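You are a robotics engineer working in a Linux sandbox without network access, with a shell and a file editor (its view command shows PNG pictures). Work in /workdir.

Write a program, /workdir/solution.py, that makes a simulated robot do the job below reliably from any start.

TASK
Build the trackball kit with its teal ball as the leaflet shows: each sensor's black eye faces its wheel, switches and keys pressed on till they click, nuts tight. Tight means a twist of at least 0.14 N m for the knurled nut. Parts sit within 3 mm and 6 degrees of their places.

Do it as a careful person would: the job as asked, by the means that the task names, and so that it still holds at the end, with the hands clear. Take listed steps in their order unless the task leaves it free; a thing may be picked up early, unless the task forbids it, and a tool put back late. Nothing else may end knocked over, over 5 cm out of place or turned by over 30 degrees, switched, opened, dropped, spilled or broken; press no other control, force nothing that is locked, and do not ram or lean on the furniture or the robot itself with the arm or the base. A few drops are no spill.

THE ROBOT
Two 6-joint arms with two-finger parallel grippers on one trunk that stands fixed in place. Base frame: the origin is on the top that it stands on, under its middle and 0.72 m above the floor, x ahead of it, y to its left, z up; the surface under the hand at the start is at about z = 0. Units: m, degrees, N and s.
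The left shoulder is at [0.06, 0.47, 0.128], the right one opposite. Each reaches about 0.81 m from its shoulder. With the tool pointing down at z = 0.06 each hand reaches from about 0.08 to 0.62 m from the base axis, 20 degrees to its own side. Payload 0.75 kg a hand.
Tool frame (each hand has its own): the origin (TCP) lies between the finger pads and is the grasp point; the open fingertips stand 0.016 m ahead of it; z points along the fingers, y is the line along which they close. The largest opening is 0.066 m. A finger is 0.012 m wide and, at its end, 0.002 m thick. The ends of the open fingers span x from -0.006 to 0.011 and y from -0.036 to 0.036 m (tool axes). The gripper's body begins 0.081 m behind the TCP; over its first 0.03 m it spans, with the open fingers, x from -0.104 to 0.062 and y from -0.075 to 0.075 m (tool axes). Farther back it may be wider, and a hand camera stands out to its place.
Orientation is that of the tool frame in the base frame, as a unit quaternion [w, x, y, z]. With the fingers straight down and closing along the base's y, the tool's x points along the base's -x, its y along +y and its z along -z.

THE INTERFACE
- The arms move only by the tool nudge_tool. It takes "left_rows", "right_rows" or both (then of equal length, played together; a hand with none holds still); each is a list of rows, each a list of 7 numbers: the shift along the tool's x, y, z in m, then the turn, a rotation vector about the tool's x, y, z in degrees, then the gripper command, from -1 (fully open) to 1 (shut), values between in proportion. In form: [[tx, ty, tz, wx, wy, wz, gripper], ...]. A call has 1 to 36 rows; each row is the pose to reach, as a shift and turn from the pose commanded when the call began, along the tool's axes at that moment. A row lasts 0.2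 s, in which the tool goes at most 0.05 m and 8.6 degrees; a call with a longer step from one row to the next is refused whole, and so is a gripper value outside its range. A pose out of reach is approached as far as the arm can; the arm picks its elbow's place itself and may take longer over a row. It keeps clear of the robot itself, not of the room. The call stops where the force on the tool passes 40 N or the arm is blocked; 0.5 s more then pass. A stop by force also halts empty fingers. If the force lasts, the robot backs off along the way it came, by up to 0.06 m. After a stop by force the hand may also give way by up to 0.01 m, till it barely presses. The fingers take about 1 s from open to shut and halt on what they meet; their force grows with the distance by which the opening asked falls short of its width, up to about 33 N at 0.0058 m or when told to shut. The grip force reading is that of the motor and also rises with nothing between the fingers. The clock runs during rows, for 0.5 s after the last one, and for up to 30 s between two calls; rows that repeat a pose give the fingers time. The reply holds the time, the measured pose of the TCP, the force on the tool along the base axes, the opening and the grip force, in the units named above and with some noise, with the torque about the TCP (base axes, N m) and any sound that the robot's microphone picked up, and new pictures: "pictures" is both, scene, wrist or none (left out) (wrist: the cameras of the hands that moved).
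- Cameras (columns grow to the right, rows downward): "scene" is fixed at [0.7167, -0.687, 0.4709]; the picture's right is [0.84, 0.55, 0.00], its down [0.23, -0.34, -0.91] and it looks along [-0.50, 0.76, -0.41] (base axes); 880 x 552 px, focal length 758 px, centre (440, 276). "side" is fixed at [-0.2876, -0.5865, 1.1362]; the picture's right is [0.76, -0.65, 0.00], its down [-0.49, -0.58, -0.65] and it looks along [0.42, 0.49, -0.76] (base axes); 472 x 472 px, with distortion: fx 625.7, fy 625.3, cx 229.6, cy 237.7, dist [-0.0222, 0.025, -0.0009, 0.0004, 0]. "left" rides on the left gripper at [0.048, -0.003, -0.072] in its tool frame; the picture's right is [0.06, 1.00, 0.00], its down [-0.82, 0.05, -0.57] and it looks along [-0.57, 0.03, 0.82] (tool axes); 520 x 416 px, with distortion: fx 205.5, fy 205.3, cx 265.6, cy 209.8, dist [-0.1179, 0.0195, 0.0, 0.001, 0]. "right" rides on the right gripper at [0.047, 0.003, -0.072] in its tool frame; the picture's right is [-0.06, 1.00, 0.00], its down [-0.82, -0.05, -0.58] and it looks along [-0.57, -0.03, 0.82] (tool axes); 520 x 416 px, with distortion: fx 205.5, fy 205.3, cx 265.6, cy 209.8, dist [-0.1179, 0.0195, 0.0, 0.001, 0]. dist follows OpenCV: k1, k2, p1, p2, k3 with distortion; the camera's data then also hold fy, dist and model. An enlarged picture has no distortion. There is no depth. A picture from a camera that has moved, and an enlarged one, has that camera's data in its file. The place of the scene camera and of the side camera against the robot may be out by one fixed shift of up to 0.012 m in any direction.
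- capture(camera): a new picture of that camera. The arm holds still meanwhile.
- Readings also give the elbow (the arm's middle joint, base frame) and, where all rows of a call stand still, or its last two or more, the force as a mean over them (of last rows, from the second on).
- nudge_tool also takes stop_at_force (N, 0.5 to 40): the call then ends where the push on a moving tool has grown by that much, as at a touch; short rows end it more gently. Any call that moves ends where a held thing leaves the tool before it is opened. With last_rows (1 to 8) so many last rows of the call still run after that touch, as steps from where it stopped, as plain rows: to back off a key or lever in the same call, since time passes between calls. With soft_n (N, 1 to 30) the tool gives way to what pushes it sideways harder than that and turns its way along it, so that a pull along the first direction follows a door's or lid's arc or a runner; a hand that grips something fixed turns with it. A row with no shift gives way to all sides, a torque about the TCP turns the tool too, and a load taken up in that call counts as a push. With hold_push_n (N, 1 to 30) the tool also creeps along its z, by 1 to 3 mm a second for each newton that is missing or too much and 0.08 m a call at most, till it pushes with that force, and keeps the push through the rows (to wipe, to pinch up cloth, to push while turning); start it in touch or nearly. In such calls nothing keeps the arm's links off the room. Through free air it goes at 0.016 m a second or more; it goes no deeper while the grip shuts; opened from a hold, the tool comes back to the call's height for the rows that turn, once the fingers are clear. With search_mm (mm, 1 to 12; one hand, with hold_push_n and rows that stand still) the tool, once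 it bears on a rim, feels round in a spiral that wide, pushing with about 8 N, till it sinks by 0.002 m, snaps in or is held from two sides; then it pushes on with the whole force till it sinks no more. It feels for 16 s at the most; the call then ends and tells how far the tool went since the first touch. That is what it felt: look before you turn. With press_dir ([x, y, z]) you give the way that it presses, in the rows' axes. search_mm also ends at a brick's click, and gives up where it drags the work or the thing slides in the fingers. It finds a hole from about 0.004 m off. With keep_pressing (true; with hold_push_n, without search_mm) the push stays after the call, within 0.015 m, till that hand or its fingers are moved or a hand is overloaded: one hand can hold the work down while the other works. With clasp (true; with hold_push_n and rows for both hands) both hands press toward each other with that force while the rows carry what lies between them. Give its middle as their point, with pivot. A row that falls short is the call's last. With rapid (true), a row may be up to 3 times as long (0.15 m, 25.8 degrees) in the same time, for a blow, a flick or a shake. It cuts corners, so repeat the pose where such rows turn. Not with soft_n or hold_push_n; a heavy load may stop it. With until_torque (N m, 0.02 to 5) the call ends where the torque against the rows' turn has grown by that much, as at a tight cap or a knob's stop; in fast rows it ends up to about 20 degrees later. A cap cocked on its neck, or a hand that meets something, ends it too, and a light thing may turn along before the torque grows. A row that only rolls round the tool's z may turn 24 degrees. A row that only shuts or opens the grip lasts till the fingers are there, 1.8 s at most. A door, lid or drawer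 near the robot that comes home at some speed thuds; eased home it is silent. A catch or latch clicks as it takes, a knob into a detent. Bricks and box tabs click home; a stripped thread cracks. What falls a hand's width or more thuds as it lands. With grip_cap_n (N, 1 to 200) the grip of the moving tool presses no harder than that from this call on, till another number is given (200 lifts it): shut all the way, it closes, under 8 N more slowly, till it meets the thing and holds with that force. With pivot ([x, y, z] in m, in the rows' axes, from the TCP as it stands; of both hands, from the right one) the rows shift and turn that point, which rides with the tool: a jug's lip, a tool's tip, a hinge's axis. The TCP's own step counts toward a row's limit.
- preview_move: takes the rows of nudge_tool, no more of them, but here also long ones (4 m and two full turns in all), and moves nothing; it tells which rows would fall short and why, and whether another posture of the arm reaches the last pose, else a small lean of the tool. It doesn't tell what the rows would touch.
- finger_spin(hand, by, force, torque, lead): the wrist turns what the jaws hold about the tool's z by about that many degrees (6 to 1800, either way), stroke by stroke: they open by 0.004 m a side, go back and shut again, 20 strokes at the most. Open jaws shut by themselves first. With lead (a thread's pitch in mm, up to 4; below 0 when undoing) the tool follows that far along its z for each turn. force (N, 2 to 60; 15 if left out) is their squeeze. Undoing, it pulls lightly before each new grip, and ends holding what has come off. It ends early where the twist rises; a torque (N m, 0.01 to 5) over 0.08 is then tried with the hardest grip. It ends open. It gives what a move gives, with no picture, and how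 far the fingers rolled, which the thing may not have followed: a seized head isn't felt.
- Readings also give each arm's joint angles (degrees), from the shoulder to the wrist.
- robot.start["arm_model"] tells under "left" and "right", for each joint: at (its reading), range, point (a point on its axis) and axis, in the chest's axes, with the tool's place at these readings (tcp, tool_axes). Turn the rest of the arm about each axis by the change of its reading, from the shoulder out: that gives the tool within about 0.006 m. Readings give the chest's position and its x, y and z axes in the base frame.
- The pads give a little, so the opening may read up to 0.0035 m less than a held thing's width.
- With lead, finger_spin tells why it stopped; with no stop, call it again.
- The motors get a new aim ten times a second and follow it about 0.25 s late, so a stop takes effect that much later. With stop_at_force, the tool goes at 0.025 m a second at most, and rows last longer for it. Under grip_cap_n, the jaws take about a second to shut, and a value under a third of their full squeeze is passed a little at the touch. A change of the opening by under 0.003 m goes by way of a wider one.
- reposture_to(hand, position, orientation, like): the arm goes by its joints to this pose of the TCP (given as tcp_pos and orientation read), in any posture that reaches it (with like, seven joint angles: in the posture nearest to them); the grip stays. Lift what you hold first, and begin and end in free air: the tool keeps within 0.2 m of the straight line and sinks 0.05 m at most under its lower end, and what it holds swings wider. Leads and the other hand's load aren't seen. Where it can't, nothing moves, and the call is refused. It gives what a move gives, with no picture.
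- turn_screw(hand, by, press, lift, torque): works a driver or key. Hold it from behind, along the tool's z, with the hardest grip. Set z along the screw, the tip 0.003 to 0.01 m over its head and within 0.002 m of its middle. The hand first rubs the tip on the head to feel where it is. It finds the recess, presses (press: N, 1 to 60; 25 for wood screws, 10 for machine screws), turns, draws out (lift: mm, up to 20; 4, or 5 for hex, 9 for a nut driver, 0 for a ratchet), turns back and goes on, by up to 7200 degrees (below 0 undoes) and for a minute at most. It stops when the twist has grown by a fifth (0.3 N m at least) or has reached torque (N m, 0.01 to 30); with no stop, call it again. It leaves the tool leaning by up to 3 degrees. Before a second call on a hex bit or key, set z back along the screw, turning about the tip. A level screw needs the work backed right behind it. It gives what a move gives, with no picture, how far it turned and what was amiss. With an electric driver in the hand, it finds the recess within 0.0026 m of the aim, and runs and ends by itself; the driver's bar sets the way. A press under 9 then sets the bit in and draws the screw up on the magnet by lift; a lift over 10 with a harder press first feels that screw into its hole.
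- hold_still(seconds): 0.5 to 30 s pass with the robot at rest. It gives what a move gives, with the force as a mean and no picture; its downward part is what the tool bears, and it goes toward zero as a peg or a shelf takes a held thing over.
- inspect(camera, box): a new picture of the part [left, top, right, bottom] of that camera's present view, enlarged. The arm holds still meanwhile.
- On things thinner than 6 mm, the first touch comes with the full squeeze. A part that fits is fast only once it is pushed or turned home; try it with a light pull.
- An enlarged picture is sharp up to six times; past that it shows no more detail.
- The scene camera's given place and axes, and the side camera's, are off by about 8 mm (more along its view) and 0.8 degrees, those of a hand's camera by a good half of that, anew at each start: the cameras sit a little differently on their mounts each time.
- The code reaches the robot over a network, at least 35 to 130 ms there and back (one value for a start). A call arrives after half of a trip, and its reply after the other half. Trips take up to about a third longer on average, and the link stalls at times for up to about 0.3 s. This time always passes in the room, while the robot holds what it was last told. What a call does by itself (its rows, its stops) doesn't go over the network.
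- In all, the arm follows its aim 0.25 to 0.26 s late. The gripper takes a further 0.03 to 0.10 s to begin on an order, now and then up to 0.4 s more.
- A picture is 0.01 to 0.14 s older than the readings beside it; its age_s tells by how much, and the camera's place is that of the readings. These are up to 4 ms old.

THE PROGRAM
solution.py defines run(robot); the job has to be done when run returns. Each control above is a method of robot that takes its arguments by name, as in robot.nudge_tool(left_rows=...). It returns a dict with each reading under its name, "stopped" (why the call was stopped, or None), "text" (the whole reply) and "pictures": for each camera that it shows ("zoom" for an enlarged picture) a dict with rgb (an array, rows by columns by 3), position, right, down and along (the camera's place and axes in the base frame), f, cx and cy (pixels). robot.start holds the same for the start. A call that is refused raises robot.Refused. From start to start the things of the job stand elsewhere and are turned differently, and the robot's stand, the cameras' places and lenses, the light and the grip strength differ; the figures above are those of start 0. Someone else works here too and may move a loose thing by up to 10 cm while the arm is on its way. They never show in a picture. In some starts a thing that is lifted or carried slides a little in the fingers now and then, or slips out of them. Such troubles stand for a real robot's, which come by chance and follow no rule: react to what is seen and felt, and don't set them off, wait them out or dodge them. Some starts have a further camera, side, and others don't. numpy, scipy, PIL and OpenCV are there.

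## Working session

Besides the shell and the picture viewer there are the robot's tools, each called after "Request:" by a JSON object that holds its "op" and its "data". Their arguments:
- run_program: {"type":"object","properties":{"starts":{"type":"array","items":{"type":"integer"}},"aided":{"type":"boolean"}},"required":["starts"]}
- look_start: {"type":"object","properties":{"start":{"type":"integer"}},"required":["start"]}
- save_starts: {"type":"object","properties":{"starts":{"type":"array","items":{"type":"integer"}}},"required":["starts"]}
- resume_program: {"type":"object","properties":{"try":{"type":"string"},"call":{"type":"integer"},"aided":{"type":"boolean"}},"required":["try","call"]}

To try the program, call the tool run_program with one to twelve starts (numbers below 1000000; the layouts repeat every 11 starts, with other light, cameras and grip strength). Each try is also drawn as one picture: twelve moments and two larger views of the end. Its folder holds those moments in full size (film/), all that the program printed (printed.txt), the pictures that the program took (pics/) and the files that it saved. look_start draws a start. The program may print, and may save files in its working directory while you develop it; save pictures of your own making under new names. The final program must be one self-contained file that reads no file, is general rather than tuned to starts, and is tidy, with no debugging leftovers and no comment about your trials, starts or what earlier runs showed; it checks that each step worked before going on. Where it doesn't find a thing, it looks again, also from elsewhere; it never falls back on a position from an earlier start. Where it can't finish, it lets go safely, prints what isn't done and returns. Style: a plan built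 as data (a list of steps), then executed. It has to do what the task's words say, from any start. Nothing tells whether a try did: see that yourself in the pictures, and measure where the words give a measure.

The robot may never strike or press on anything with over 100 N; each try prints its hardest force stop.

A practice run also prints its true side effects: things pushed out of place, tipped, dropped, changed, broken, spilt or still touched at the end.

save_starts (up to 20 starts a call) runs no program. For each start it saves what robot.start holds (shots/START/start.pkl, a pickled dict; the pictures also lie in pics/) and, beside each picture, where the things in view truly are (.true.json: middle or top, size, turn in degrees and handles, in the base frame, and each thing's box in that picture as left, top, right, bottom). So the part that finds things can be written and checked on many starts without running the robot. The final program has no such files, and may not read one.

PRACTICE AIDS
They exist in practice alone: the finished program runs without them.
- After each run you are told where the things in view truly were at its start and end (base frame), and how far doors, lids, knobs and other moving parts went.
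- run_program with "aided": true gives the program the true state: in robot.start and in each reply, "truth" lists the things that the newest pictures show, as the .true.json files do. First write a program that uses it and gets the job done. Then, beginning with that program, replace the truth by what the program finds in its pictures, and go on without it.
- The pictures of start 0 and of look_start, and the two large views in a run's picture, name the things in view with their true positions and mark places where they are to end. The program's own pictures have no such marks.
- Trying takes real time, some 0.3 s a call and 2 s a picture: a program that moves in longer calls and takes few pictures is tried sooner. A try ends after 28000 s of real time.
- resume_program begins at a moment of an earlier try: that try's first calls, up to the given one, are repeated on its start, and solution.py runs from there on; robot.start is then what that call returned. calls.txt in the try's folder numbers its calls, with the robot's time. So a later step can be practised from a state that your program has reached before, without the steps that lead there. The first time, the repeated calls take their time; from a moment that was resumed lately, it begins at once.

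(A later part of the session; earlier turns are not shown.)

```bash
cd /workdir; cat src/j_builder.py
```

```text
# ---------------------------------------------------------------- building

CONFIRMED, PLAIN = 0.42, 0.6  # the least quality of a fit at close range, and of one that needs no paint
ATTEMPTS = 5
TALLEST_PART = 52.0  # hands cross above this everywhere, since loose things may have been moved
NUT_WIDTH = 20.0
STROKE = 130.0  # a nut is turned from this angle of the wrist on one side to the same on the other
TIGHT_TWIST, AMPLE_TWIST = 0.19, 0.27  # N m; a tight nut takes 0.14, the rest allows for the reading's noise


@dataclass
class Load:
    """A thing in the fingers, with its pose in the tool's frame."""
    thing: Thing
    route: Route
    in_hand: np.ndarray
    width: float
    quality: float = 0.75

    def tool_for(self, pose):
        return pose @ inverse(self.in_hand)


class Builder:
    def __init__(self, robot):
        self.robot = robot
        self.arms = [Arm(robot, side) for side in ("left", "right")]
        self.bench = Bench(self.arms)
        self.scout = Scout(self.arms, self.bench)
        self.arm, self.load = self.arms[0], None
        self.remaining = list(PLAN)
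        self.seat = None  # of the present step's part, once it sits there

    def travel(self, target):
        """Rise, cross over everything on the way, and come down on the target."""
        arm, start = self.arm, self.arm.pose
        self.scout.make_way(arm)
        relief = Relief(self.bench.shape(), self.bench.clutter)
        heights = np.maximum(np.maximum(relief.padded, relief.clutter), TALLEST_PART)
        points = np.vstack([HAND_POINTS, fill(finger_shape(arm.width), (3, 2, 3))])
        if self.load:
            points = np.vstack([points, carry(self.load.in_hand, self.load.thing.kind.shape.corners())])
        inward = [shift(np.clip(LANE_X - pose[0, 3], -80, 100)) @ pose for pose in (start, target)]
        ways = []
        for way in ([], inward[:1], inward[1:], inward):
            way = [start, *way, target]
            poses = np.vstack([arm.links.between(a, b, np.linspace(0, 1, 20)) for a, b in itertools.pairwise(way)])
            level = (poses[:, 2, 3] - relief.headroom(heights, poses, points)).max() + 12
            if all(arm.leeway(pose) > 0 for pose in way[1:-1]):
                ways.append((level + 25 * len(way), min(level, LANE_Z), way))
        _, level, way = min(ways, key=lambda option: option[0])
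        way = [shift(z=max(0.0, level - pose[2, 3])) @ pose for pose in way]
        arm.move(*way, target)

    def measure(self, thing, deviation, afresh=False):
        """Bring the thing's pose up to date from a close look; give how far it changed."""
        kind, before = thing.kind, thing.pose
        view = self.arm.look(thing.middle, kind.radius + 2.5 * deviation[0] + 3)
        blockers = self.bench.around(thing.middle, without=thing)
        found = judge(view, kind, track(view, kind.shape, thing.pose, deviation, blockers), blockers)
        if afresh:
            other = recognise(view, kind, thing.middle, 20, blockers)
            found = other if other.likeness > found.likeness + 0.05 else found
        NOTE("measure", kind.name, found.likeness, found.pose, twist_between(before, found.pose), found.quality)
        if found.quality < (CONFIRMED if found.likeness > 0.7 * RECOGNISED else PLAIN):
            self.bench.discard(thing)
            raise Setback(f"the {kind.name} is not where it was seen")
        thing.pose = found.pose
        return np.linalg.norm(carry(thing.pose, kind.hull) - carry(before, kind.hull), axis=1).max()

    def hover(self, thing, route, height):
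        """The route's hold on the thing, raised until the fingertips are that high above it."""
        tool = thing.pose @ route.grip
        return shift(z=thing.shape.corners()[:, 2].max() + height - carry(tool, TIPS)[2]) @ tool

    def approach(self, step):
        """Bring a hand over the handiest part for the step; give the part and its route."""
        self.scout.locate([later.kind for later in self.remaining])
        for _ in range(3):
            things = [thing for thing in self.bench.loose if thing.kind is step.kind]
            if not things:
                raise Setback(f"no {step.kind.name} was found")
            astray = [thing for thing in things if length((thing.pose - self.bench.base @ step.seat)[:3, 3]) < 25]
            options = [(thing, plan_route(self.arms, self.bench, thing, step)) for thing in astray or things]
            thing, route = min(options, key=lambda option: option[1].cost)
            if not np.isfinite(route.cost):
                self.bench.discard(thing)
                raise Setback(f"no hand can get hold of the {step.kind.name}")
            NOTE("route", step.name, route.arm.side, route.cost, route.width, route.gaps, route.end=="seat", route.grip, route.target)
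            self.arm = route.arm
            self.arm.set_opening(route.width + 2 * route.gaps[0])
            self.travel(self.hover(thing, route, 25 + 0.6 * thing.kind.radius))
            if self.measure(thing, spread(6, 6, 3, 1, 1, 5), afresh=True) < 12:
                return thing, route
        raise Setback(f"the {step.kind.name} does not stay in one place")

    def pick(self, thing, route):
        arm = self.arm
        arm.move(self.hover(thing, route, 8))
        self.measure(thing, spread(2, 2, 2, 0.7, 0.7, 2))
        arm.lower(shift(z=3) @ thing.pose @ route.grip)
        self.measure(thing, spread(1.5, 1.5, 1, 0.5, 0.5, 2))
        arm.lower(thing.pose @ route.grip)
        NOTE("grasp", twist_between(thing.pose @ route.grip, arm.pose), inverse(arm.pose) @ thing.pose)
        arm.relax()
        arm.set_opening(0)
        NOTE("shut", arm.width, route.width, arm.reply[arm.side + "_gripper_force"])
        if not -5 < arm.width - route.width < 2.5:
            raise Setback(f"the fingers did not close on the {thing.kind.name}")
        self.load = Load(thing, route, inverse(route.grip), arm.width)
        self.bench.loose.remove(thing)
        arm.move(shift(z=18) @ arm.pose, pace=5)
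        arm.heard = ""
        self.check_hold()
        if thing.kind.axle and self.drags_forks():
            self.sink(thing.pose)
            self.let_go()
            raise Setback(f"the fingers caught a fork beside the {thing.kind.name}")

    def drags_forks(self):
        self.measure_load()
        pose = self.arm.pose @ self.load.in_hand
        sight = self.arm.look(pose[:3, 3], 30), IDLER_FORKS, self.load.thing.kind.shape.at(pose).only_solids()
        NOTE("info", "forks", 100 * refine([sight], pose, spread(1, 1, 1, 5, 5, 2)).quality)
        return refine([sight], pose, spread(1, 1, 1, 5, 5, 2)).quality > CONFIRMED + 0.05

    def holds_load(self):
        return self.arm.width > self.load.width - 4

    def check_hold(self):
        if not self.holds_load():
            raise Setback(f"the {self.load.thing.kind.name} slipped out of the fingers")

    def measure_load(self):
        """Bring the pose in the hand up to date."""
        self.check_hold()
        arm, load, kind = self.arm, self.load, self.load.thing.kind
        view = arm.look(carry(arm.pose @ load.in_hand, kind.middle), kind.radius + 8)
        view = view.placed(arm.mount, finger_shape(arm.width).only_solids())
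        fit = track(view, kind.shape, load.in_hand, spread(1.5, 0.7, 1.2, 3, 4, 2), level=False)
        if fit.quality < load.quality - 0.08:
            pivot = shift(PAD, 0, FINGERTIP - 3)
            guesses = [pivot @ spin(y=swing) @ inverse(pivot) @ load.in_hand for swing in range(-36, 37, 9)]
            fits = [track(view, kind.shape, guess, spread(4, 0.7, 3, 3, 5, 2), level=False) for guess in guesses]
            fit = max([fit] + [other for other in fits if other.quality > fit.quality + 0.06], key=lambda f: f.quality)
        NOTE("load", kind.name, fit.quality, arm.pose @ fit.pose, twist_between(inverse(load.route.grip), fit.pose))
        if fit.quality < CONFIRMED:
            raise Setback(f"the {kind.name} is not seen well in the fingers")
        load.in_hand, load.quality = fit.pose, fit.quality

    def measure_kit(self, spot, kit_pose, deviation, blockers=None):
        """The kit's pose as this hand sees it from here, best known near the spot."""
        arm = self.arm
        view = arm.look(spot, max(60, self.remaining[0].kind.radius + 20))
        blockers = blockers or self.load.thing.kind.shape.at(arm.pose @ self.load.in_hand)
        centre = frame(kit_pose, spot)
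        fit = track(view, self.bench.kit.at(inverse(centre) @ kit_pose), centre, deviation, blockers.only_solids())
        NOTE("kit", fit.quality, fit.pose @ inverse(centre) @ kit_pose, twist_between(centre, fit.pose), len(PLAN) - len(self.remaining))
        if fit.quality < CONFIRMED:
            raise Setback("the base is not where it was seen")
        return fit.pose @ inverse(centre) @ kit_pose

    def sink(self, target, firmest=2.0, beyond=3.0):
        """Lower the load until it rests on something, at most a little beyond the target."""
        arm, tool, push = self.arm, self.load.tool_for(target), 0.0
        while push <= firmest and (left := arm.pose[2, 3] - tool[2, 3]) > -beyond and self.holds_load():
            sunk = arm.steer(tool, min(2.5, left + beyond + 1), self.load.in_hand[:3, 3], push=push, free=False)
            push = push + 2 if sunk < 0.8 else max(push - 2, 0) if sunk > 3.5 else push
            NOTE("sink", push, twist_between(target, arm.pose @ self.load.in_hand))

    def let_go(self):
        arm, load = self.arm, self.load
        arm.relax(keep=0.6 if self.latched() else -0.3)
        load.thing.pose, self.load = arm.pose @ load.in_hand, None
        self.bench.loose.append(load.thing)
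        arm.set_opening(load.route.width + 2 * load.route.gaps[1])
        arm.move(self.hover(load.thing, load.route, 8), pace=6)

    def set_down(self, target):
        self.travel(self.load.tool_for(shift(z=20) @ target))
        self.check_hold()
        self.arm.move(self.load.tool_for(shift(z=9) @ target))
        self.sink(target)
        self.let_go()

    def insert(self, step, seat):
        """Line the load up over its seat by sight and lower it in; give the kit's pose as seen from here."""
        arm, load, kit_pose = self.arm, self.load, self.bench.base
        self.travel(load.tool_for(shift(z=step.entry + 25) @ kit_pose @ seat))
        self.measure_load()
        kit_pose = self.measure_kit((kit_pose @ seat)[:3, 3], kit_pose, spread(3, 3, 1.5, 0.5, 0.5, 1.5))
        for _ in range(4):
            arm.move(load.tool_for(shift(z=step.entry + 14) @ kit_pose @ seat))
            arm.lower(load.tool_for(shift(z=step.entry + 6) @ kit_pose @ seat), load.in_hand[:3, 3])
            self.measure_load()
            kit_pose = self.measure_kit((kit_pose @ seat)[:3, 3], kit_pose, spread(1, 1, 1, 0.4, 0.4, 0.7))
            target = shift(z=step.drop) @ kit_pose @ seat
            if step.kind is BALLS:
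                arm.lower(load.tool_for(target))
                return kit_pose
            self.sink(target, firmest=4, beyond=1.3)
            if not self.holds_load():
                return kit_pose
            self.measure_load()
            left = arm.pose[2, 3] - load.tool_for(target)[2, 3]
            NOTE("info", "left", left, arm.heard)
            if step.finish == "click" and left < step.entry - 2.5:
                self.press(load.tool_for(target), load.in_hand[:3, 3])
                left = arm.pose[2, 3] - load.tool_for(target)[2, 3]
            if left < 2.5 or self.latched():
                return kit_pose
            arm.move(shift(z=step.entry + 5 - left) @ arm.pose, pace=5)
        raise Setback(f"the {step.name} does not go in")

    def latched(self):
        return self.arm.heard.rfind("snap") > self.arm.heard.rfind("pop")

    def press(self, tool, point):
        """Press down with a point of the tool, ever harder until a click is heard, and once more after that."""
        for force in (7, 10, 14):
            home = self.latched()
            self.arm.steer(tool, 2.0, point, push=force, free=False)
            NOTE("press", force, shift(*(self.arm.pose - tool)[:3, 3]), self.arm.reply["text"])
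            if home:
                break

    def press_on_top(self, thing):
        """Press a thing that is no longer held with the tips of the shut fingers."""
        arm, opening = self.arm, self.arm.width
        top = np.r_[thing.middle[:2], thing.shape.corners()[:, 2].max()]
        tool = shift(*(top - carry(arm.pose, TIPS))) @ arm.pose
        arm.set_opening(0)
        arm.lower(shift(z=1.5) @ tool)
        self.press(tool, TIPS)
        arm.move(shift(z=8) @ tool, pace=5)
        arm.set_opening(opening)

    def round_nut(self, nut):
        """The hand upright over the nut, with its present roll and the fingertips low on the knurl."""
        arm = self.arm
        angles = arm.angles_for(shift(*nut.pose[:3, 3]) @ DOWN @ shift(z=-FINGERTIP - 3))
        return arm.pose_at(np.r_[angles[:5], arm.angles[5]])

    def wrench(self, friction):
        """Turn the held nut on by degrees, until it resists amply or the fingers slip; give the greatest twist."""
        arm, start, twists = self.arm, self.arm.pose, [0.0]
        while (len(twists) < 12 and max(twists) < AMPLE_TWIST and arm.width > NUT_WIDTH - 2
               and length((arm.pose - start)[:2, 3]) < 2):
            twists.append(arm.inch() - friction)
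        NOTE("info", "wrench", 100 * friction, 100 * np.array(twists), "w", arm.width, (arm.pose - start)[:3, 3])
        return max(twists)

    def tighten(self, nut):
        """Screw the nut down in strokes, each lined up by sight, until it has resisted amply or twice enough."""
        arm = self.arm
        arm.set_opening(NUT_WIDTH + 14)
        self.travel(shift(z=22) @ self.round_nut(nut))
        friction = np.mean([arm.inch() for _ in range(5)][1:])
        self.measure(nut, spread(3, 3, 2, 0.5, 0.5, 5))
        arm.lower(self.round_nut(nut))
        arm.roll_freely(STROKE)
        twists = [0.0]
        for _ in range(24):
            self.measure(nut, spread(2, 2, 1.5, 0.5, 0.5, 5))
            arm.drive([self.round_nut(nut)], rest=True)
            arm.set_opening(0)
            NOTE("info", "stroke", carry(inverse(arm.pose), nut.pose[:3, 3]), "w", arm.width)
            if abs(arm.width - NUT_WIDTH) > 2:
                raise Setback("the fingers did not close on the nut")
            arm.drive([arm.pose], push=2, free=False)
            resisted = arm.roll(np.degrees(arm.angles[5]) + STROKE, pace=11, until_torque=0.1)["stopped"]
            NOTE("info", "to", np.degrees(arm.angles[5]), carry(inverse(arm.pose), nut.pose[:3, 3]), "w", arm.width)
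            twists.append(self.wrench(friction) if resisted else 0.0)
            arm.relax()
            arm.set_opening(NUT_WIDTH + 14)
            arm.drive([self.round_nut(nut)], rest=True)
            arm.roll_freely(STROKE)
            if twists[-1] > AMPLE_TWIST or sorted(twists)[-2] > TIGHT_TWIST:
                arm.move(shift(z=20) @ arm.pose, pace=6)
                return
        raise Setback("the nut does not get tight")

    def faces_away(self, sensor):
        view, blockers = self.arm.look(sensor.middle, 25), self.bench.around(sensor.middle, without=sensor)
        right, wrong = (paint_agreement(view, SENSOR.at(sensor.pose @ spin(z=turn)), blockers) for turn in (0, 180))
        return wrong > right + 0.1

    def check_seat(self, thing, step, seat, kit_pose):
        thing.pose = kit_pose @ seat
        self.arm.move(shift(z=10 + 0.4 * thing.kind.radius) @ self.arm.pose)
        kit_pose = self.measure_kit(thing.pose[:3, 3], kit_pose, spread(2, 2, 1, 0.4, 0.4, 2), thing.shape)
        self.bench.base = levelled(kit_pose)
        thing.pose = kit_pose @ seat
        self.measure(thing, spread(2, 2, 1, 3, 3, 3))
        NOTE("seated", step.name, twist_between(seat, inverse(kit_pose) @ thing.pose))
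        offsets = carry(thing.pose, thing.kind.hull) - carry(kit_pose @ seat, thing.kind.hull)
        if offsets[:, 2].max() > step.slack or length(offsets.mean(0)[:2]) > 4:
            raise Setback(f"the {step.name} does not sit in its place")
        if step.kind is SENSORS and self.faces_away(thing):
            thing.pose = thing.pose @ spin(z=180)
            raise Setback(f"the {step.name} faces away from its wheel")
        if step.finish == "click" and not self.latched():
            raise Setback(f"the {step.name} has not clicked home")

    def place(self, step):
        """Bring a part to the step's seat; give the seat as the part came to be turned in it."""
        for _ in range(5):
            thing, route = self.approach(step)
            self.pick(thing, route)
            if route.end == "table":
                self.measure_load()
                self.set_down(route.target)
                continue
            seat = shift(z=-step.drop) @ inverse(self.bench.base) @ route.target
            kit_pose = self.insert(step, seat)
            self.let_go()
            if route.end == "seat":
                if step.finish == "click" and not self.latched():
                    self.press_on_top(thing)
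                self.check_seat(thing, step, seat, kit_pose)
                self.bench.loose.remove(thing)
                return seat
        raise Setback(f"the {step.name} could not be turned the right way")

    def carry_out(self, step):
        seat = self.seat = self.place(step) if self.seat is None else self.seat
        if step.finish == "tighten":
            nut, seat = Thing(step.kind, self.bench.base @ seat), shift(z=-THREAD) @ seat
            self.tighten(nut)
            dragged = shift(*(nut.pose - self.bench.base @ seat)[:2, 3]) @ self.bench.base
            self.check_seat(nut, step, seat, dragged)
        self.bench.kit += step.kind.shape.at(seat)
        self.seat = None

    def recover(self):
        """Get the hand clear, see where the kit stands, and set any load down on a free place of the table."""
        arm = self.arm
        if self.load:
            arm.set_opening(0)
            self.load.width = arm.width
            if arm.width < 1:
                self.bench.lost.append(Thing(self.load.thing.kind, arm.pose))
                self.load = None
        else:
            arm.set_opening(arm.width + 8)
        arm.move(shift(z=np.clip(130 - arm.pose[2, 3], 0, 30)) @ arm.pose, pace=6)
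        if self.bench.base is not None:
            self.scout.follow_base()
        if self.load:
            thing = self.load.thing
            [spot] = free_spots(Relief(self.bench.shape(), self.bench.clutter), thing.kind, [thing.middle[:2]])
            self.set_down(shift(*(spot - thing.middle[:2]), -thing.shape.corners()[:, 2].min()) @ thing.pose)

    def attempt(self, action):
        try:
            action()
        except (Setback, self.robot.Refused) as setback:
            print(f"setback: {setback}")
            NOTE("setback", str(setback))
            return False
        return True

    def persist(self, action):
        """Try an action until it works, a few times at most, with the hands cleared after each failure."""
        for _ in range(ATTEMPTS):
            if self.attempt(action):
                return True
            if not any(self.attempt(self.recover) for _ in range(3)):
                break
        return False

    def survey(self):
        self.scout.calibrate()
        self.scout.take_stock([step.kind for step in self.remaining])
        NOTE('loose',[(t.kind.name,t.likeness,t.pose) for t in self.bench.loose]); cv2.imwrite('clutter.png',np.uint8(np.clip(self.bench.clutter*2,0,255)))

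    def build(self):
        """Carry out the plan's steps in their order; give those that are left undone."""
        if self.persist(self.survey):
            while self.remaining and self.persist(lambda: self.carry_out(self.remaining[0])):
                self.remaining.pop(0)
        self.attempt(self.scout.make_way)
        return self.remaining


def run(robot):
    undone = Builder(robot).build()
    print("not done: " + ", ".join(step.name for step in undone) if undone else "the trackball is built")
```

```bash
cd /workdir; cat src/a_geometry.py src/b_kit.py src/c_vision.py
```

```text
import copy
import functools
import itertools
from dataclasses import dataclass, field

import cv2
import numpy as np
from scipy.spatial import ConvexHull
from scipy.spatial.transform import Rotation


# ---------------------------------------------------------------- rigid motions

def rotation(vector):
    return cv2.Rodrigues(np.asarray(vector, float))[0]


def rotvec(matrix):
    return Rotation.from_matrix(matrix[:3, :3]).as_rotvec()


def frame(turn=None, origin=(0, 0, 0)):
    pose = np.eye(4)
    if turn is not None:
        pose[:3, :3] = turn[:3, :3]
    pose[:3, 3] = origin
    return pose


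def shift(x=0.0, y=0.0, z=0.0):
    return frame(origin=(x, y, z))


def spin(x=0.0, y=0.0, z=0.0):
    """A turn given as a rotation vector in degrees."""
    return frame(rotation(np.radians([x, y, z])))


def inverse(pose):
    return frame(pose[:3, :3].T, -pose[:3, :3].T @ pose[:3, 3])


def carry(pose, points):
    return np.asarray(points, float) @ pose[:3, :3].T + pose[:3, 3]


def displaced(pose, twist):
    """The pose shifted by twist[:3] and turned about its own origin by twist[3:]."""
    return frame(rotation(twist[3:]) @ pose[:3, :3], pose[:3, 3] + twist[:3])


def twist_between(start, end):
    return np.r_[end[:3, 3] - start[:3, 3], rotvec(end[:3, :3] @ start[:3, :3].T)]


def unit(vectors):
    vectors = np.asarray(vectors, float)
    return vectors / np.maximum(np.linalg.norm(vectors, axis=-1, keepdims=True), 1e-12)


def length(vector):
    return float(np.linalg.norm(vector))


def heading(pose):
    return float(np.degrees(np.arctan2(pose[1, 0], pose[0, 0])))


def levelled(pose):
    return shift(*pose[:2, 3]) @ spin(z=heading(pose))


def spread(x, y, z, about_x, about_y, about_z):
    """Standard deviations of a pose, from millimetres and degrees."""
    return np.r_[x, y, z, np.radians([about_x, about_y, about_z])]


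# ---------------------------------------------------------------- solid shapes

class Shape:
    """Convex solids, which hide and collide, and edges, which show in pictures.

    An edge is a row of its two ends and the normals of its two faces, a flag
    for rounded surfaces (these show only as an outline) and a weight.
    """

    def __init__(self, edges=(), solids=()):
        self.edges = np.array(edges, float).reshape(-1, 14)
        self.solids = list(solids)

    def __add__(self, other):
        return Shape(np.vstack([self.edges, other.edges]), self.solids + other.solids)

    def at(self, pose):
        turn, edges = pose[:3, :3], self.edges
        moved = np.hstack([carry(pose, edges[:, 0:3]), carry(pose, edges[:, 3:6]),
                           edges[:, 6:9] @ turn.T, edges[:, 9:12] @ turn.T, edges[:, 12:]])
        solids = []
        for corners, normals, limits, paint in self.solids:
            turned = normals @ turn.T
            solids.append((carry(pose, corners), turned, limits + turned @ pose[:3, 3], paint))
        return Shape(moved, solids)

    def only_solids(self):
        return Shape((), self.solids)

    def only_edges(self):
        return Shape(self.edges)

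    def corners(self):
        return np.vstack([solid[0] for solid in self.solids])

    def first_hit(self, eye, rays):
        """For unit rays from the eye: the distance to the nearest solid, and its index."""
        nearest, which = np.full(len(rays), np.inf), np.full(len(rays), -1)
        for index, (corners, normals, limits, _) in enumerate(self.solids):
            middle = corners.mean(0)
            towards = middle - eye
            radius2 = ((corners - middle) ** 2).sum(1).max()
            near = np.flatnonzero(towards @ towards - (rays @ towards) ** 2 < radius2)
            if not len(near):
                continue
            slope = rays[near] @ normals.T
            slope[np.abs(slope) < 1e-9] = 1e-9
            reach = (limits - 0.03 - normals @ eye) / slope
            enter = np.where(slope < 0, reach, 0).max(1)
            leave = np.where(slope > 0, reach, np.inf).min(1)
            hit = (enter < leave) & (enter < nearest[near])
            nearest[near[hit]], which[near[hit]] = enter[hit], index
        return nearest, which


def join(shapes):
    return sum(shapes, Shape())


def rectangle(width, depth, radius=0.0):
    signs = ((1, 1), (-1, 1), (-1, -1), (1, -1))
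    arc = np.linspace(0, np.pi / 2, 5) if radius else [0.0]
    return np.array([[sx * (width / 2 - radius) + radius * np.cos(a + k * np.pi / 2),
                      sy * (depth / 2 - radius) + radius * np.sin(a + k * np.pi / 2)]
                     for k, (sx, sy) in enumerate(signs) for a in arc])


def span(left, right, near, far):
    return np.array([[right, far], [left, far], [left, near], [right, near]])


def teeth(tip, root, count):
    angles = np.arange(2 * count) * np.pi / count
    return np.c_[np.cos(angles), np.sin(angles)] * np.tile([tip, root], count)[:, None]


def circle(radius, sides=24):
    angles = np.arange(sides) * 2 * np.pi / sides
    return radius * (1 + (np.pi / sides) ** 2 / 3) * np.c_[np.cos(angles), np.sin(angles)]


def prism(outline, bottom, top, paint, upper=None, weights=(0.4, 1.0, 1.0)):
    """A convex outline drawn up along z; weights are for foot, side and top edges."""
    count = len(outline)
    low = np.c_[outline, np.full(count, bottom)]
    high = np.c_[outline if upper is None else upper, np.full(count, top)]
    after = (np.arange(count) + 1) % count
    sides = unit(np.cross(low[after] - low, high - low))
    up, edges = np.array([0.0, 0.0, 1.0]), []
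    for i, j in enumerate(after):
        rounded = count > 8
        edges += [[*low[i], *low[j], *sides[i], *-up, 0, weights[0]],
                  [*low[j], *high[j], *sides[i], *sides[j], rounded, weights[1]],
                  [*high[i], *high[j], *sides[i], *up, 0, weights[2]]]
    limits = np.r_[(sides * low).sum(1), top, -bottom]
    solid = (np.vstack([low, high]), np.vstack([sides, up, -up]), limits, paint)
    return Shape([edge for edge in edges if edge[13] > 0], [solid])


def box(width, depth, bottom, top, paint, **options):
    return prism(rectangle(width, depth), bottom, top, paint, **options)


def rod(radius, bottom, top, paint, **options):
    return prism(circle(radius), bottom, top, paint, **options)


def rim(outline, height, weight=1.0, facing=1):
    """An edge drawn on a level face, such as that of an opening."""
    points = np.c_[outline, np.full(len(outline), height)]
    return Shape([[*a, *b, 0, 0, facing, 0, 0, facing, 0, weight]
                  for a, b in zip(points, np.roll(points, -1, 0))])


def hoop(inner, outer, bottom, top, paint, sides=16):
    """The solids of a ring, without edges."""
    a, b = circle(inner, sides), circle(outer, sides)
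    return join(prism(np.array([a[i - 1], b[i - 1], b[i], a[i]]), bottom, top, paint).only_solids()
                for i in range(sides))


def globe(radius, paint, count=600):
    heights, angles = np.linspace(-1, 1, count), np.arange(count) * np.pi * (3 - 5 ** 0.5)
    points = radius * np.c_[np.sqrt(1 - heights ** 2)[:, None] * np.c_[np.cos(angles), np.sin(angles)], heights]
    hull = ConvexHull(points)
    normals, limits = hull.equations[:, :3], -hull.equations[:, 3]
    edges = [[*points[np.delete(corners, k)].ravel(), *normals[face], *normals[other], 1, 1]
             for face, corners in enumerate(hull.simplices)
             for k, other in enumerate(hull.neighbors[face]) if face < other]
    return Shape(edges, [(points, normals, limits, paint)])


# ---------------------------------------------------------------- the kit and the robot's body
# The kit's frame lies on the table midway between the posts; its y points away from the wrist rest.

BASE_TOP, AXLE, BOARD_SEAT, PLATE_SEAT = 15.5, 35.5, 20.5, 47.5
KEY_ROW, KEY_SPACING, POST_SPACING, REST_ROW = -76.0, 28.0, 57.0, -121.1
ALONG_X = spin(y=90)
ROLLER_LINES = (shift(y=24.5), spin(z=-90) @ shift(y=-24.5))
IDLER_LINE = spin(z=45) @ shift(y=-24.5)
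ALL_EDGES = (1.0, 1.0, 1.0)


def pair(shape, x, y=0.0):
    return shape.at(shift(-x, y)) + shape.at(shift(x, y))


def forks(*places):
    """Forks along x, for an axle through the origin."""
    root, tip = span(-1.45, 1.45, 2.3, 6), span(-1.45, 1.45, 4.15, 6)
    prong = (prism(root, -2, 1.2, "blue", weights=(0, 0.7, 0))
             + prism(root, 1.2, 4.5, "blue", upper=tip, weights=(0, 1, 1)))
    fork = box(2.9, 12, -20, -2, "blue", weights=(0.3, 1, 0)) + prong + prong.at(spin(z=180))
    return join(fork.at(shift(x)) for x in places)


def switch_shape(paint):
    return box(14, 14, 0, 13.3, paint) + box(4.9, 4.9, 13.3, 20.8, paint, weights=(0.3, 0.5, 0.5))


def cap_shape(paint):
    return prism(rectangle(26, 26, 2.6), 0, 14.3, paint, upper=rectangle(25.5, 25.5, 2.6))


ROLLER_FORKS, IDLER_FORKS = forks(-9.8, 9.8, 23.5), forks(-9.8, 9.8)
SLOT = box(9.8, 24.8, 0, 13.3, "blue")
POST = (rod(6.9, BASE_TOP, PLATE_SEAT, "steel", weights=(0.2, 0.5, 1))
        + rod(2.45, PLATE_SEAT, 71, "steel", weights=(0, 1, 0)))
PEG = rod(4.9, BASE_TOP, BOARD_SEAT, "blue") + rod(2, BOARD_SEAT, 27.5, "blue", weights=(0, 0.5, 0))
BASE = (prism(rectangle(149.5, 196, 13) + [0, -46.5], 1.5, BASE_TOP, "slate", weights=(0.2, 0.2, 0.5))
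        + join((ROLLER_FORKS.at(shift(z=AXLE)) + SLOT.at(shift(42, 0, BASE_TOP))).at(line)
               for line in ROLLER_LINES)
        + IDLER_FORKS.at(IDLER_LINE @ shift(z=AXLE))
        + pair(box(16, 24, BASE_TOP, BOARD_SEAT, "blue"), KEY_SPACING, KEY_ROW)
        + pair(PEG, 50, KEY_ROW) + pair(POST, POST_SPACING)
        + pair(rod(2.75, BASE_TOP, 24.5, "steel", weights=(0, 0.5, 0)), 40, REST_ROW))

SENSOR = (box(3, 18, 0, 29, "green", weights=(0.7, 1, 1))
          + prism(span(-7.45, -1.5, -4.95, 4.95), 14.8, 24.7, "black", weights=ALL_EDGES)
          + prism(span(1.5, 7.45, -4.95, 4.95), 14.8, 24.7, "white", weights=ALL_EDGES))
ROLLER = (rod(6, -7.5, 7.5, "black", weights=ALL_EDGES) + rod(2, -13.5, 28, "steel", weights=(1, 1, 0))
          + rod(11, 28, 32, "white", weights=ALL_EDGES)).at(ALONG_X)
IDLER = (rod(6, -7.5, 7.5, "red", weights=ALL_EDGES)
         + rod(2, -13.5, 13.5, "steel", weights=ALL_EDGES)).at(ALONG_X)
BOARD = (prism(rectangle(112, 34, 2), 0, 1.6, "green", weights=(0.2, 0.2, 1))
         + pair(box(20.5, 20.5, 1.6, 7, "black") + rim(rectangle(17.3, 17.3), 7, 0.3), KEY_SPACING)
         + pair(rim(circle(2.45), 1.6), 50)
         + prism(span(-5.95, 5.95, 2, 16), 1.6, 14.6, "steel")
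         + prism(span(-5, 5, -12, -3), 1.6, 3.1, "black"))
PLATE = (prism(rectangle(142, 94, 8), 0, 10, "walnut").only_edges()
         + join(prism(outline, 0, 10, "walnut").only_solids().at(spin(z=turn)) for turn in (0, 180)
                for outline in (rectangle(43, 94, 8) + [49.5, 0], span(-36, 36, 28, 47),
                                np.array([[28, 28], [12, 28], [28, 12]]),
                                np.array([[-28, 28], [-28, 12], [-12, 28]])))
         + hoop(26.7, 29.6, 0, 15, "brass") + rod(29.9, 10, 15, "brass").only_edges()
         + rim(circle(26.7, 48), 15) + pair(rim(circle(3), 10), POST_SPACING))
RING = (hoop(30.8, 36.9, 0, 8.6, "orange", sides=24)
        + join(rim(circle(30.8, 48), height, weight) + rim(teeth(38, 37, 24), height, weight)
               for height, weight in ((0, 0.3), (8.6, 1))))
NUT = (rod(10.3, 3, 15, "steel", weights=(0.3, 0.3, 0)) + rod(7, 0, 3, "steel").only_solids()
       + rim(circle(2.9), 15, 2.5) + rim(teeth(10.6, 9.63, 16), 15)
       + rim(circle(2.9), 0, 2.5, -1) + rim(teeth(10.6, 9.63, 16), 3, 1, -1) + rim(circle(7), 0, 0.5, -1))
REST = (prism(rectangle(120, 37.6, 7.6), 0, 15, "walnut", weights=(0.4, 1, 0.4))
        + prism(rectangle(118.8, 36.55, 7.5), 15, 22.1, "tan", weights=(0, 1, 1)))
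BALL = globe(26, "teal")
RACK_AXLE = 32.0
RACK = (prism(span(-30, 109, -59.7, 59.7), 0, 12, "wood")
        + join(shape.at(shift(0, y, RACK_AXLE))
               for shape, y in ((ROLLER_FORKS, -40), (ROLLER_FORKS, 0), (IDLER_FORKS, 40)))
        + join(SLOT.at(shift(84, y, 12)) for y in (-28, 28)))

FINGERTIP = 16.0  # how far the fingers reach ahead of the TCP
PAD = 3.0  # the middle of their tips, along the tool's x
TIPS = np.array([PAD, 0, FINGERTIP])


def finger_shape(width):
    """Both fingers at an opening, in the tool's frame; only their ends have edges."""
    def section(sign, back, front, inner, outer):
        return span(back, front, *sorted([sign * (width / 2 + inner), sign * (width / 2 + outer)]))

    shape = Shape()
    for sign in (1, -1):
        tip, waist = section(sign, -1.5, 8.5, -0.07, 1.43), section(sign, -12.34, 14.35, 2.96, 15.06)
        shape += prism(waist, -14, FINGERTIP, "finger", upper=tip, weights=(0, 1, 2))
        shape += (prism(section(sign, -24, 21, 5.5, 29), -44, -14, "finger", upper=waist)
                  + prism(section(sign, -27, 31, 6, 31), -64, -44, "finger")
                  + prism(section(sign, -17, 22, 8, 31), -81, -64, "finger")).only_solids()
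    return shape


# ---------------------------------------------------------------- fitting shapes to pictures

EDGE_CONTRAST = 0.06  # the step in tone at which an edge counts as half clear


class Photo:
    """Pixels; what is worked out from them is kept for the latest few photos only."""

    def __init__(self, rgb):
        self.rgb = rgb


@functools.lru_cache(maxsize=3)
def tones(photo):
    """Lightness and two colour differences, on a logarithmic scale."""
    logs = np.log(cv2.GaussianBlur(photo.rgb.astype(np.float32), (0, 0), 0.8) + 25)
    return cv2.transform(logs, np.float32([[0.33, 0.34, 0.33], [1.0, -1.0, 0.0], [0.5, 0.5, -1.0]]))


class View:
    """An undistorted picture from a hand, with the arm's state when it was taken.

    The camera and the fingers are given in the frame that shapes are fitted in.
    """

    def __init__(self, picture, arm):
        self.arm, self.angles, self.width = arm, arm.angles, arm.width
        self.photo = Photo(picture["rgb"])
        self.focal = picture["f"]
        self.centre = np.array([picture["cx"], picture["cy"]]) - 0.5
        self.size = np.array(self.photo.rgb.shape[1::-1])
        self.camera, self.fingers = arm.mount, Shape()

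    def placed(self, camera, fingers=Shape()):
        other = copy.copy(self)
        other.camera, other.fingers = camera, fingers
        return other

    @property
    def eye(self):
        return self.camera[:3, 3]

    def project(self, points):
        local = carry(inverse(self.camera), points)
        return local[..., :2] / np.maximum(local[..., 2:], 1.0) * self.focal + self.centre

    def rays(self, pixels):
        flat = (np.asarray(pixels, float) - self.centre) / self.focal
        return unit(np.concatenate([flat, np.ones_like(flat[..., :1])], -1)) @ self.camera[:3, :3].T

    def on_level(self, pixels, height):
        rays = self.rays(pixels)
        return self.eye + rays * (height - self.eye[2]) / np.minimum(rays[..., 2:], -0.02)

    def shows(self, pixels, margin=3):
        return ((pixels > margin) & (pixels < self.size - 1 - margin)).all(-1)


def pick_pixels(image, pixels):
    grid = np.float32(pixels).reshape(len(pixels), -1, 2)
    values = cv2.remap(image, grid, None, cv2.INTER_LINEAR, borderMode=cv2.BORDER_REPLICATE)
    return values.reshape(pixels.shape[:-1] + image.shape[2:])


def edge_samples(view, shape, blockers, most=900):
    """Points on the edges in sight: place, pixel, normal in the picture and weight."""
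    edges = shape.edges
    towards = unit(view.eye - (edges[:, 0:3] + edges[:, 3:6]) / 2)
    front1, front2 = (towards * edges[:, 6:9]).sum(1), (towards * edges[:, 9:12]).sum(1)
    outline = (front1 > 0) != (front2 > 0)
    crease = (np.minimum(front1, front2) > 0.06) & (edges[:, 12] == 0)
    edges = edges[outline | crease]
    spans = np.linalg.norm(view.project(edges[:, 0:3]) - view.project(edges[:, 3:6]), axis=1)
    ends = np.cumsum(np.minimum(spans, 1500))
    if not len(ends):
        return np.zeros((0, 3)), np.zeros((0, 2)), np.zeros((0, 2)), np.zeros(0)
    marks = np.arange(0.7, ends[-1], np.clip(ends[-1] / most, 1.5, 4.0))
    index = np.searchsorted(ends, marks)
    part = ((ends[index] - marks) / np.minimum(spans, 1500)[index])[:, None]
    edges = edges[index]
    points = edges[:, 0:3] * part + edges[:, 3:6] * (1 - part)
    keep = np.flatnonzero(view.shows(view.project(points)))
    distance = np.linalg.norm(points[keep] - view.eye, axis=1)
    nearest, _ = (shape + blockers + view.fingers).first_hit(view.eye, unit(points[keep] - view.eye))
    keep = keep[nearest > distance - 0.5]
    keep = keep[::len(keep) // (2 * most) + 1]
    points, edges = points[keep], edges[keep]
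    pixels = view.project(points)
    along = unit(view.project(points + 0.1 * unit(edges[:, 3:6] - edges[:, 0:3])) - pixels)
    return points, pixels, along[:, ::-1] * [1, -1], edges[:, 13]


def edge_profiles(view, pixels, normals, reach):
    """Along each normal: where the picture has a sharp edge lying the right way, and how clear."""
    steps = np.arange(-reach - 2, reach + 3)
    line = pixels[:, None] + normals[:, None] * steps[None, :, None]
    aside = normals[:, None, ::-1] * [1, -1]
    left, right = (pick_pixels(tones(view.photo), line + sign * aside) for sign in (1, -1))
    middle = (left + right) / 2
    across = np.linalg.norm(middle[:, 2:] - middle[:, :-2], axis=2)
    along = np.linalg.norm(left - right, axis=2)[:, 2:-2]
    before, here, after = across[:, :-2], across[:, 1:-1], across[:, 2:]
    peak = (here > before) & (here >= after)
    clear = here ** 2 / (here ** 2 + EDGE_CONTRAST ** 2 + (2.5 * along) ** 2)
    between = 0.5 * (after - before) / np.maximum(2 * here - before - after, 1e-6)
    return steps[2:-2] + np.where(peak, between, 0), np.where(peak, clear, 0), here


def match_edges(places, clear, contrast, expected, sigma):
    """The likely offset of each sample's edge near the expected one, and the trust in it."""
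    near = clear * np.exp(-0.5 * ((places - expected[:, None]) / sigma) ** 2)
    favour = near * np.sqrt(contrast) + 1e-12
    return (favour * places).sum(1) / favour.sum(1), near.max(1)


def pixel_rates(view, points, normals, origin):
    """How each sample moves along its normal with a twist of the shape about origin."""
    local = carry(inverse(view.camera), points)
    depth = local[:, 2:]
    rate = np.c_[normals, -(normals * local[:, :2]).sum(1, keepdims=True) / depth]
    rate = view.focal / depth * rate @ view.camera[:3, :3].T
    return np.c_[rate, np.cross(points - origin, rate)]


def weaker_half(pixels, weights, trust):
    """The mean trust over the worse half of the directions round the middle of the samples."""
    offsets = pixels - (pixels.min(0) + pixels.max(0)) / 2
    across, down = np.linalg.solve(np.linalg.cholesky(np.cov(offsets.T) + np.eye(2)), offsets.T)
    sector = np.int32(np.floor(np.arctan2(down, across) * 4 / np.pi)) % 8
    means = (np.bincount(sector, weights * trust, 8) + 0.3) / (np.bincount(sector, weights, 8) + 1)
    return float(np.sort(means)[:4].mean())


@dataclass
class Fit:
    pose: np.ndarray
    quality: float = 0.0  # the share of the edges that the pictures bear out
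    all_round: float = 0.0  # the same for the shape's worse sides
    samples: int = 0
    information: np.ndarray = field(default_factory=lambda: np.zeros((6, 6)))


def refine(sights, pose, deviation, prior=None, blurs=(6, 3, 1.6, 1.1)):
    """Draw a shape's edges onto those in the pictures, keeping near the prior pose.

    Each sight is a view, the shape to fit in it and the solids that may hide it.
    """
    prior = pose if prior is None else prior
    stiffness = np.diag(deviation ** -2.0)
    fit = Fit(pose)
    for sigma in blurs:
        rows = []
        for view, shape, blockers in sights:
            points, pixels, normals, weights = edge_samples(view, shape.at(pose), blockers)
            if len(points) > 8:
                rows.append((pixel_rates(view, points, normals, pose[:3, 3]), pixels, weights,
                             *edge_profiles(view, pixels, normals, int(3 * sigma + 3))))
        if not rows:
            return Fit(pose)
        rates, pixels, weights, places, clear, contrast = (np.concatenate(part) for part in zip(*rows))
        worth = weights * min(1.0, 60 / len(weights)) / max(0.8, sigma / 2) ** 2
        offset, step = twist_between(prior, pose), np.zeros(6)
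        for _ in range(8):
            found, trust = match_edges(places, clear, contrast, rates @ step, sigma)
            weighted = rates.T * (worth * trust)
            information = weighted @ rates
            step = np.linalg.solve(information + stiffness, weighted @ found - stiffness @ offset)
        pose = displaced(pose, step)
        _, trust = match_edges(places, clear, contrast, rates @ step, max(sigma, 1.6))
        fit = Fit(pose, trust @ weights / weights.sum(), weaker_half(pixels, weights, trust), len(weights), information)
    return fit


@functools.lru_cache(maxsize=2)
def edge_maps(photo, cell):
    """Coarse maps of edge clearness, one for each of eight directions."""
    gx = cv2.Sobel(tones(photo), cv2.CV_32F, 1, 0, scale=0.25)
    gy = cv2.Sobel(tones(photo), cv2.CV_32F, 0, 1, scale=0.25)
    xx, xy, yy = (gx * gx).sum(2), (gx * gy).sum(2), (gy * gy).sum(2)
    window, maps = np.ones((cell | 1, cell | 1), np.uint8), []
    for angle in np.arange(8) * np.pi / 8:
        c, s = np.float32(np.cos(angle)), np.float32(np.sin(angle))
        across = c * c * xx + 2 * c * s * xy + s * s * yy
        clear = across / (across + 4 * (xx + yy - across) + (1.5 * EDGE_CONTRAST) ** 2)
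        maps.append(cv2.GaussianBlur(cv2.dilate(clear, window)[::cell, ::cell], (0, 0), 0.7))
    return np.array(maps) - 0.5 * np.mean(maps, axis=0)


def slide(view, shape, pose, reach, blockers=Shape(), cell=4, level=True):
    """Shift the shape across the picture, by up to reach pixels, to where its edges match best."""
    points, pixels, normals, weights = edge_samples(view, shape.at(pose), blockers, most=200)
    if len(points) < 10:
        return -1.0, pose
    span = int(reach / cell) + 1
    maps = np.pad(edge_maps(view.photo, cell), ((0, 0), (span, span + 1), (span, span + 1)))
    direction = np.round(np.arctan2(normals[:, 1], normals[:, 0]) * 8 / np.pi).astype(int) % 8
    score = np.zeros((2 * span + 1, 2 * span + 1), np.float32)
    for (u, v), k, weight in zip(np.round(pixels / cell).astype(int), direction, weights):
        score += np.float32(weight) * maps[k, v:v + 2 * span + 1, u:u + 2 * span + 1]
    row, column = np.unravel_index(score.argmax(), score.shape)
    middle = points.mean(0)
    target = view.project(middle) + cell * np.array([column - span, row - span])
    if level:
        moved = view.on_level(target, middle[2])
    else:
        moved = view.eye + view.rays(target) * length(middle - view.eye)
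    return float(score.max() / weights.sum()), shift(*(moved - middle)) @ pose


def track(view, shape, pose, deviation, blockers=Shape(), level=True):
    """Fit a shape that is expected within a few deviations of the pose."""
    reach = min(2.5 * deviation[0] * view.focal / length(pose[:3, 3] - view.eye), 160)
    turned = [displaced(pose, np.r_[0, 0, 0, 0, 0, turn * deviation[5]]) for turn in (-1.5, 0, 1.5)]
    guesses = [pose] + [slide(view, shape, guess, reach, blockers, level=level)[1] for guess in turned]
    return max((refine([(view, shape, blockers)], guess, deviation, prior=pose) for guess in guesses),
               key=lambda fit: fit.quality)
```

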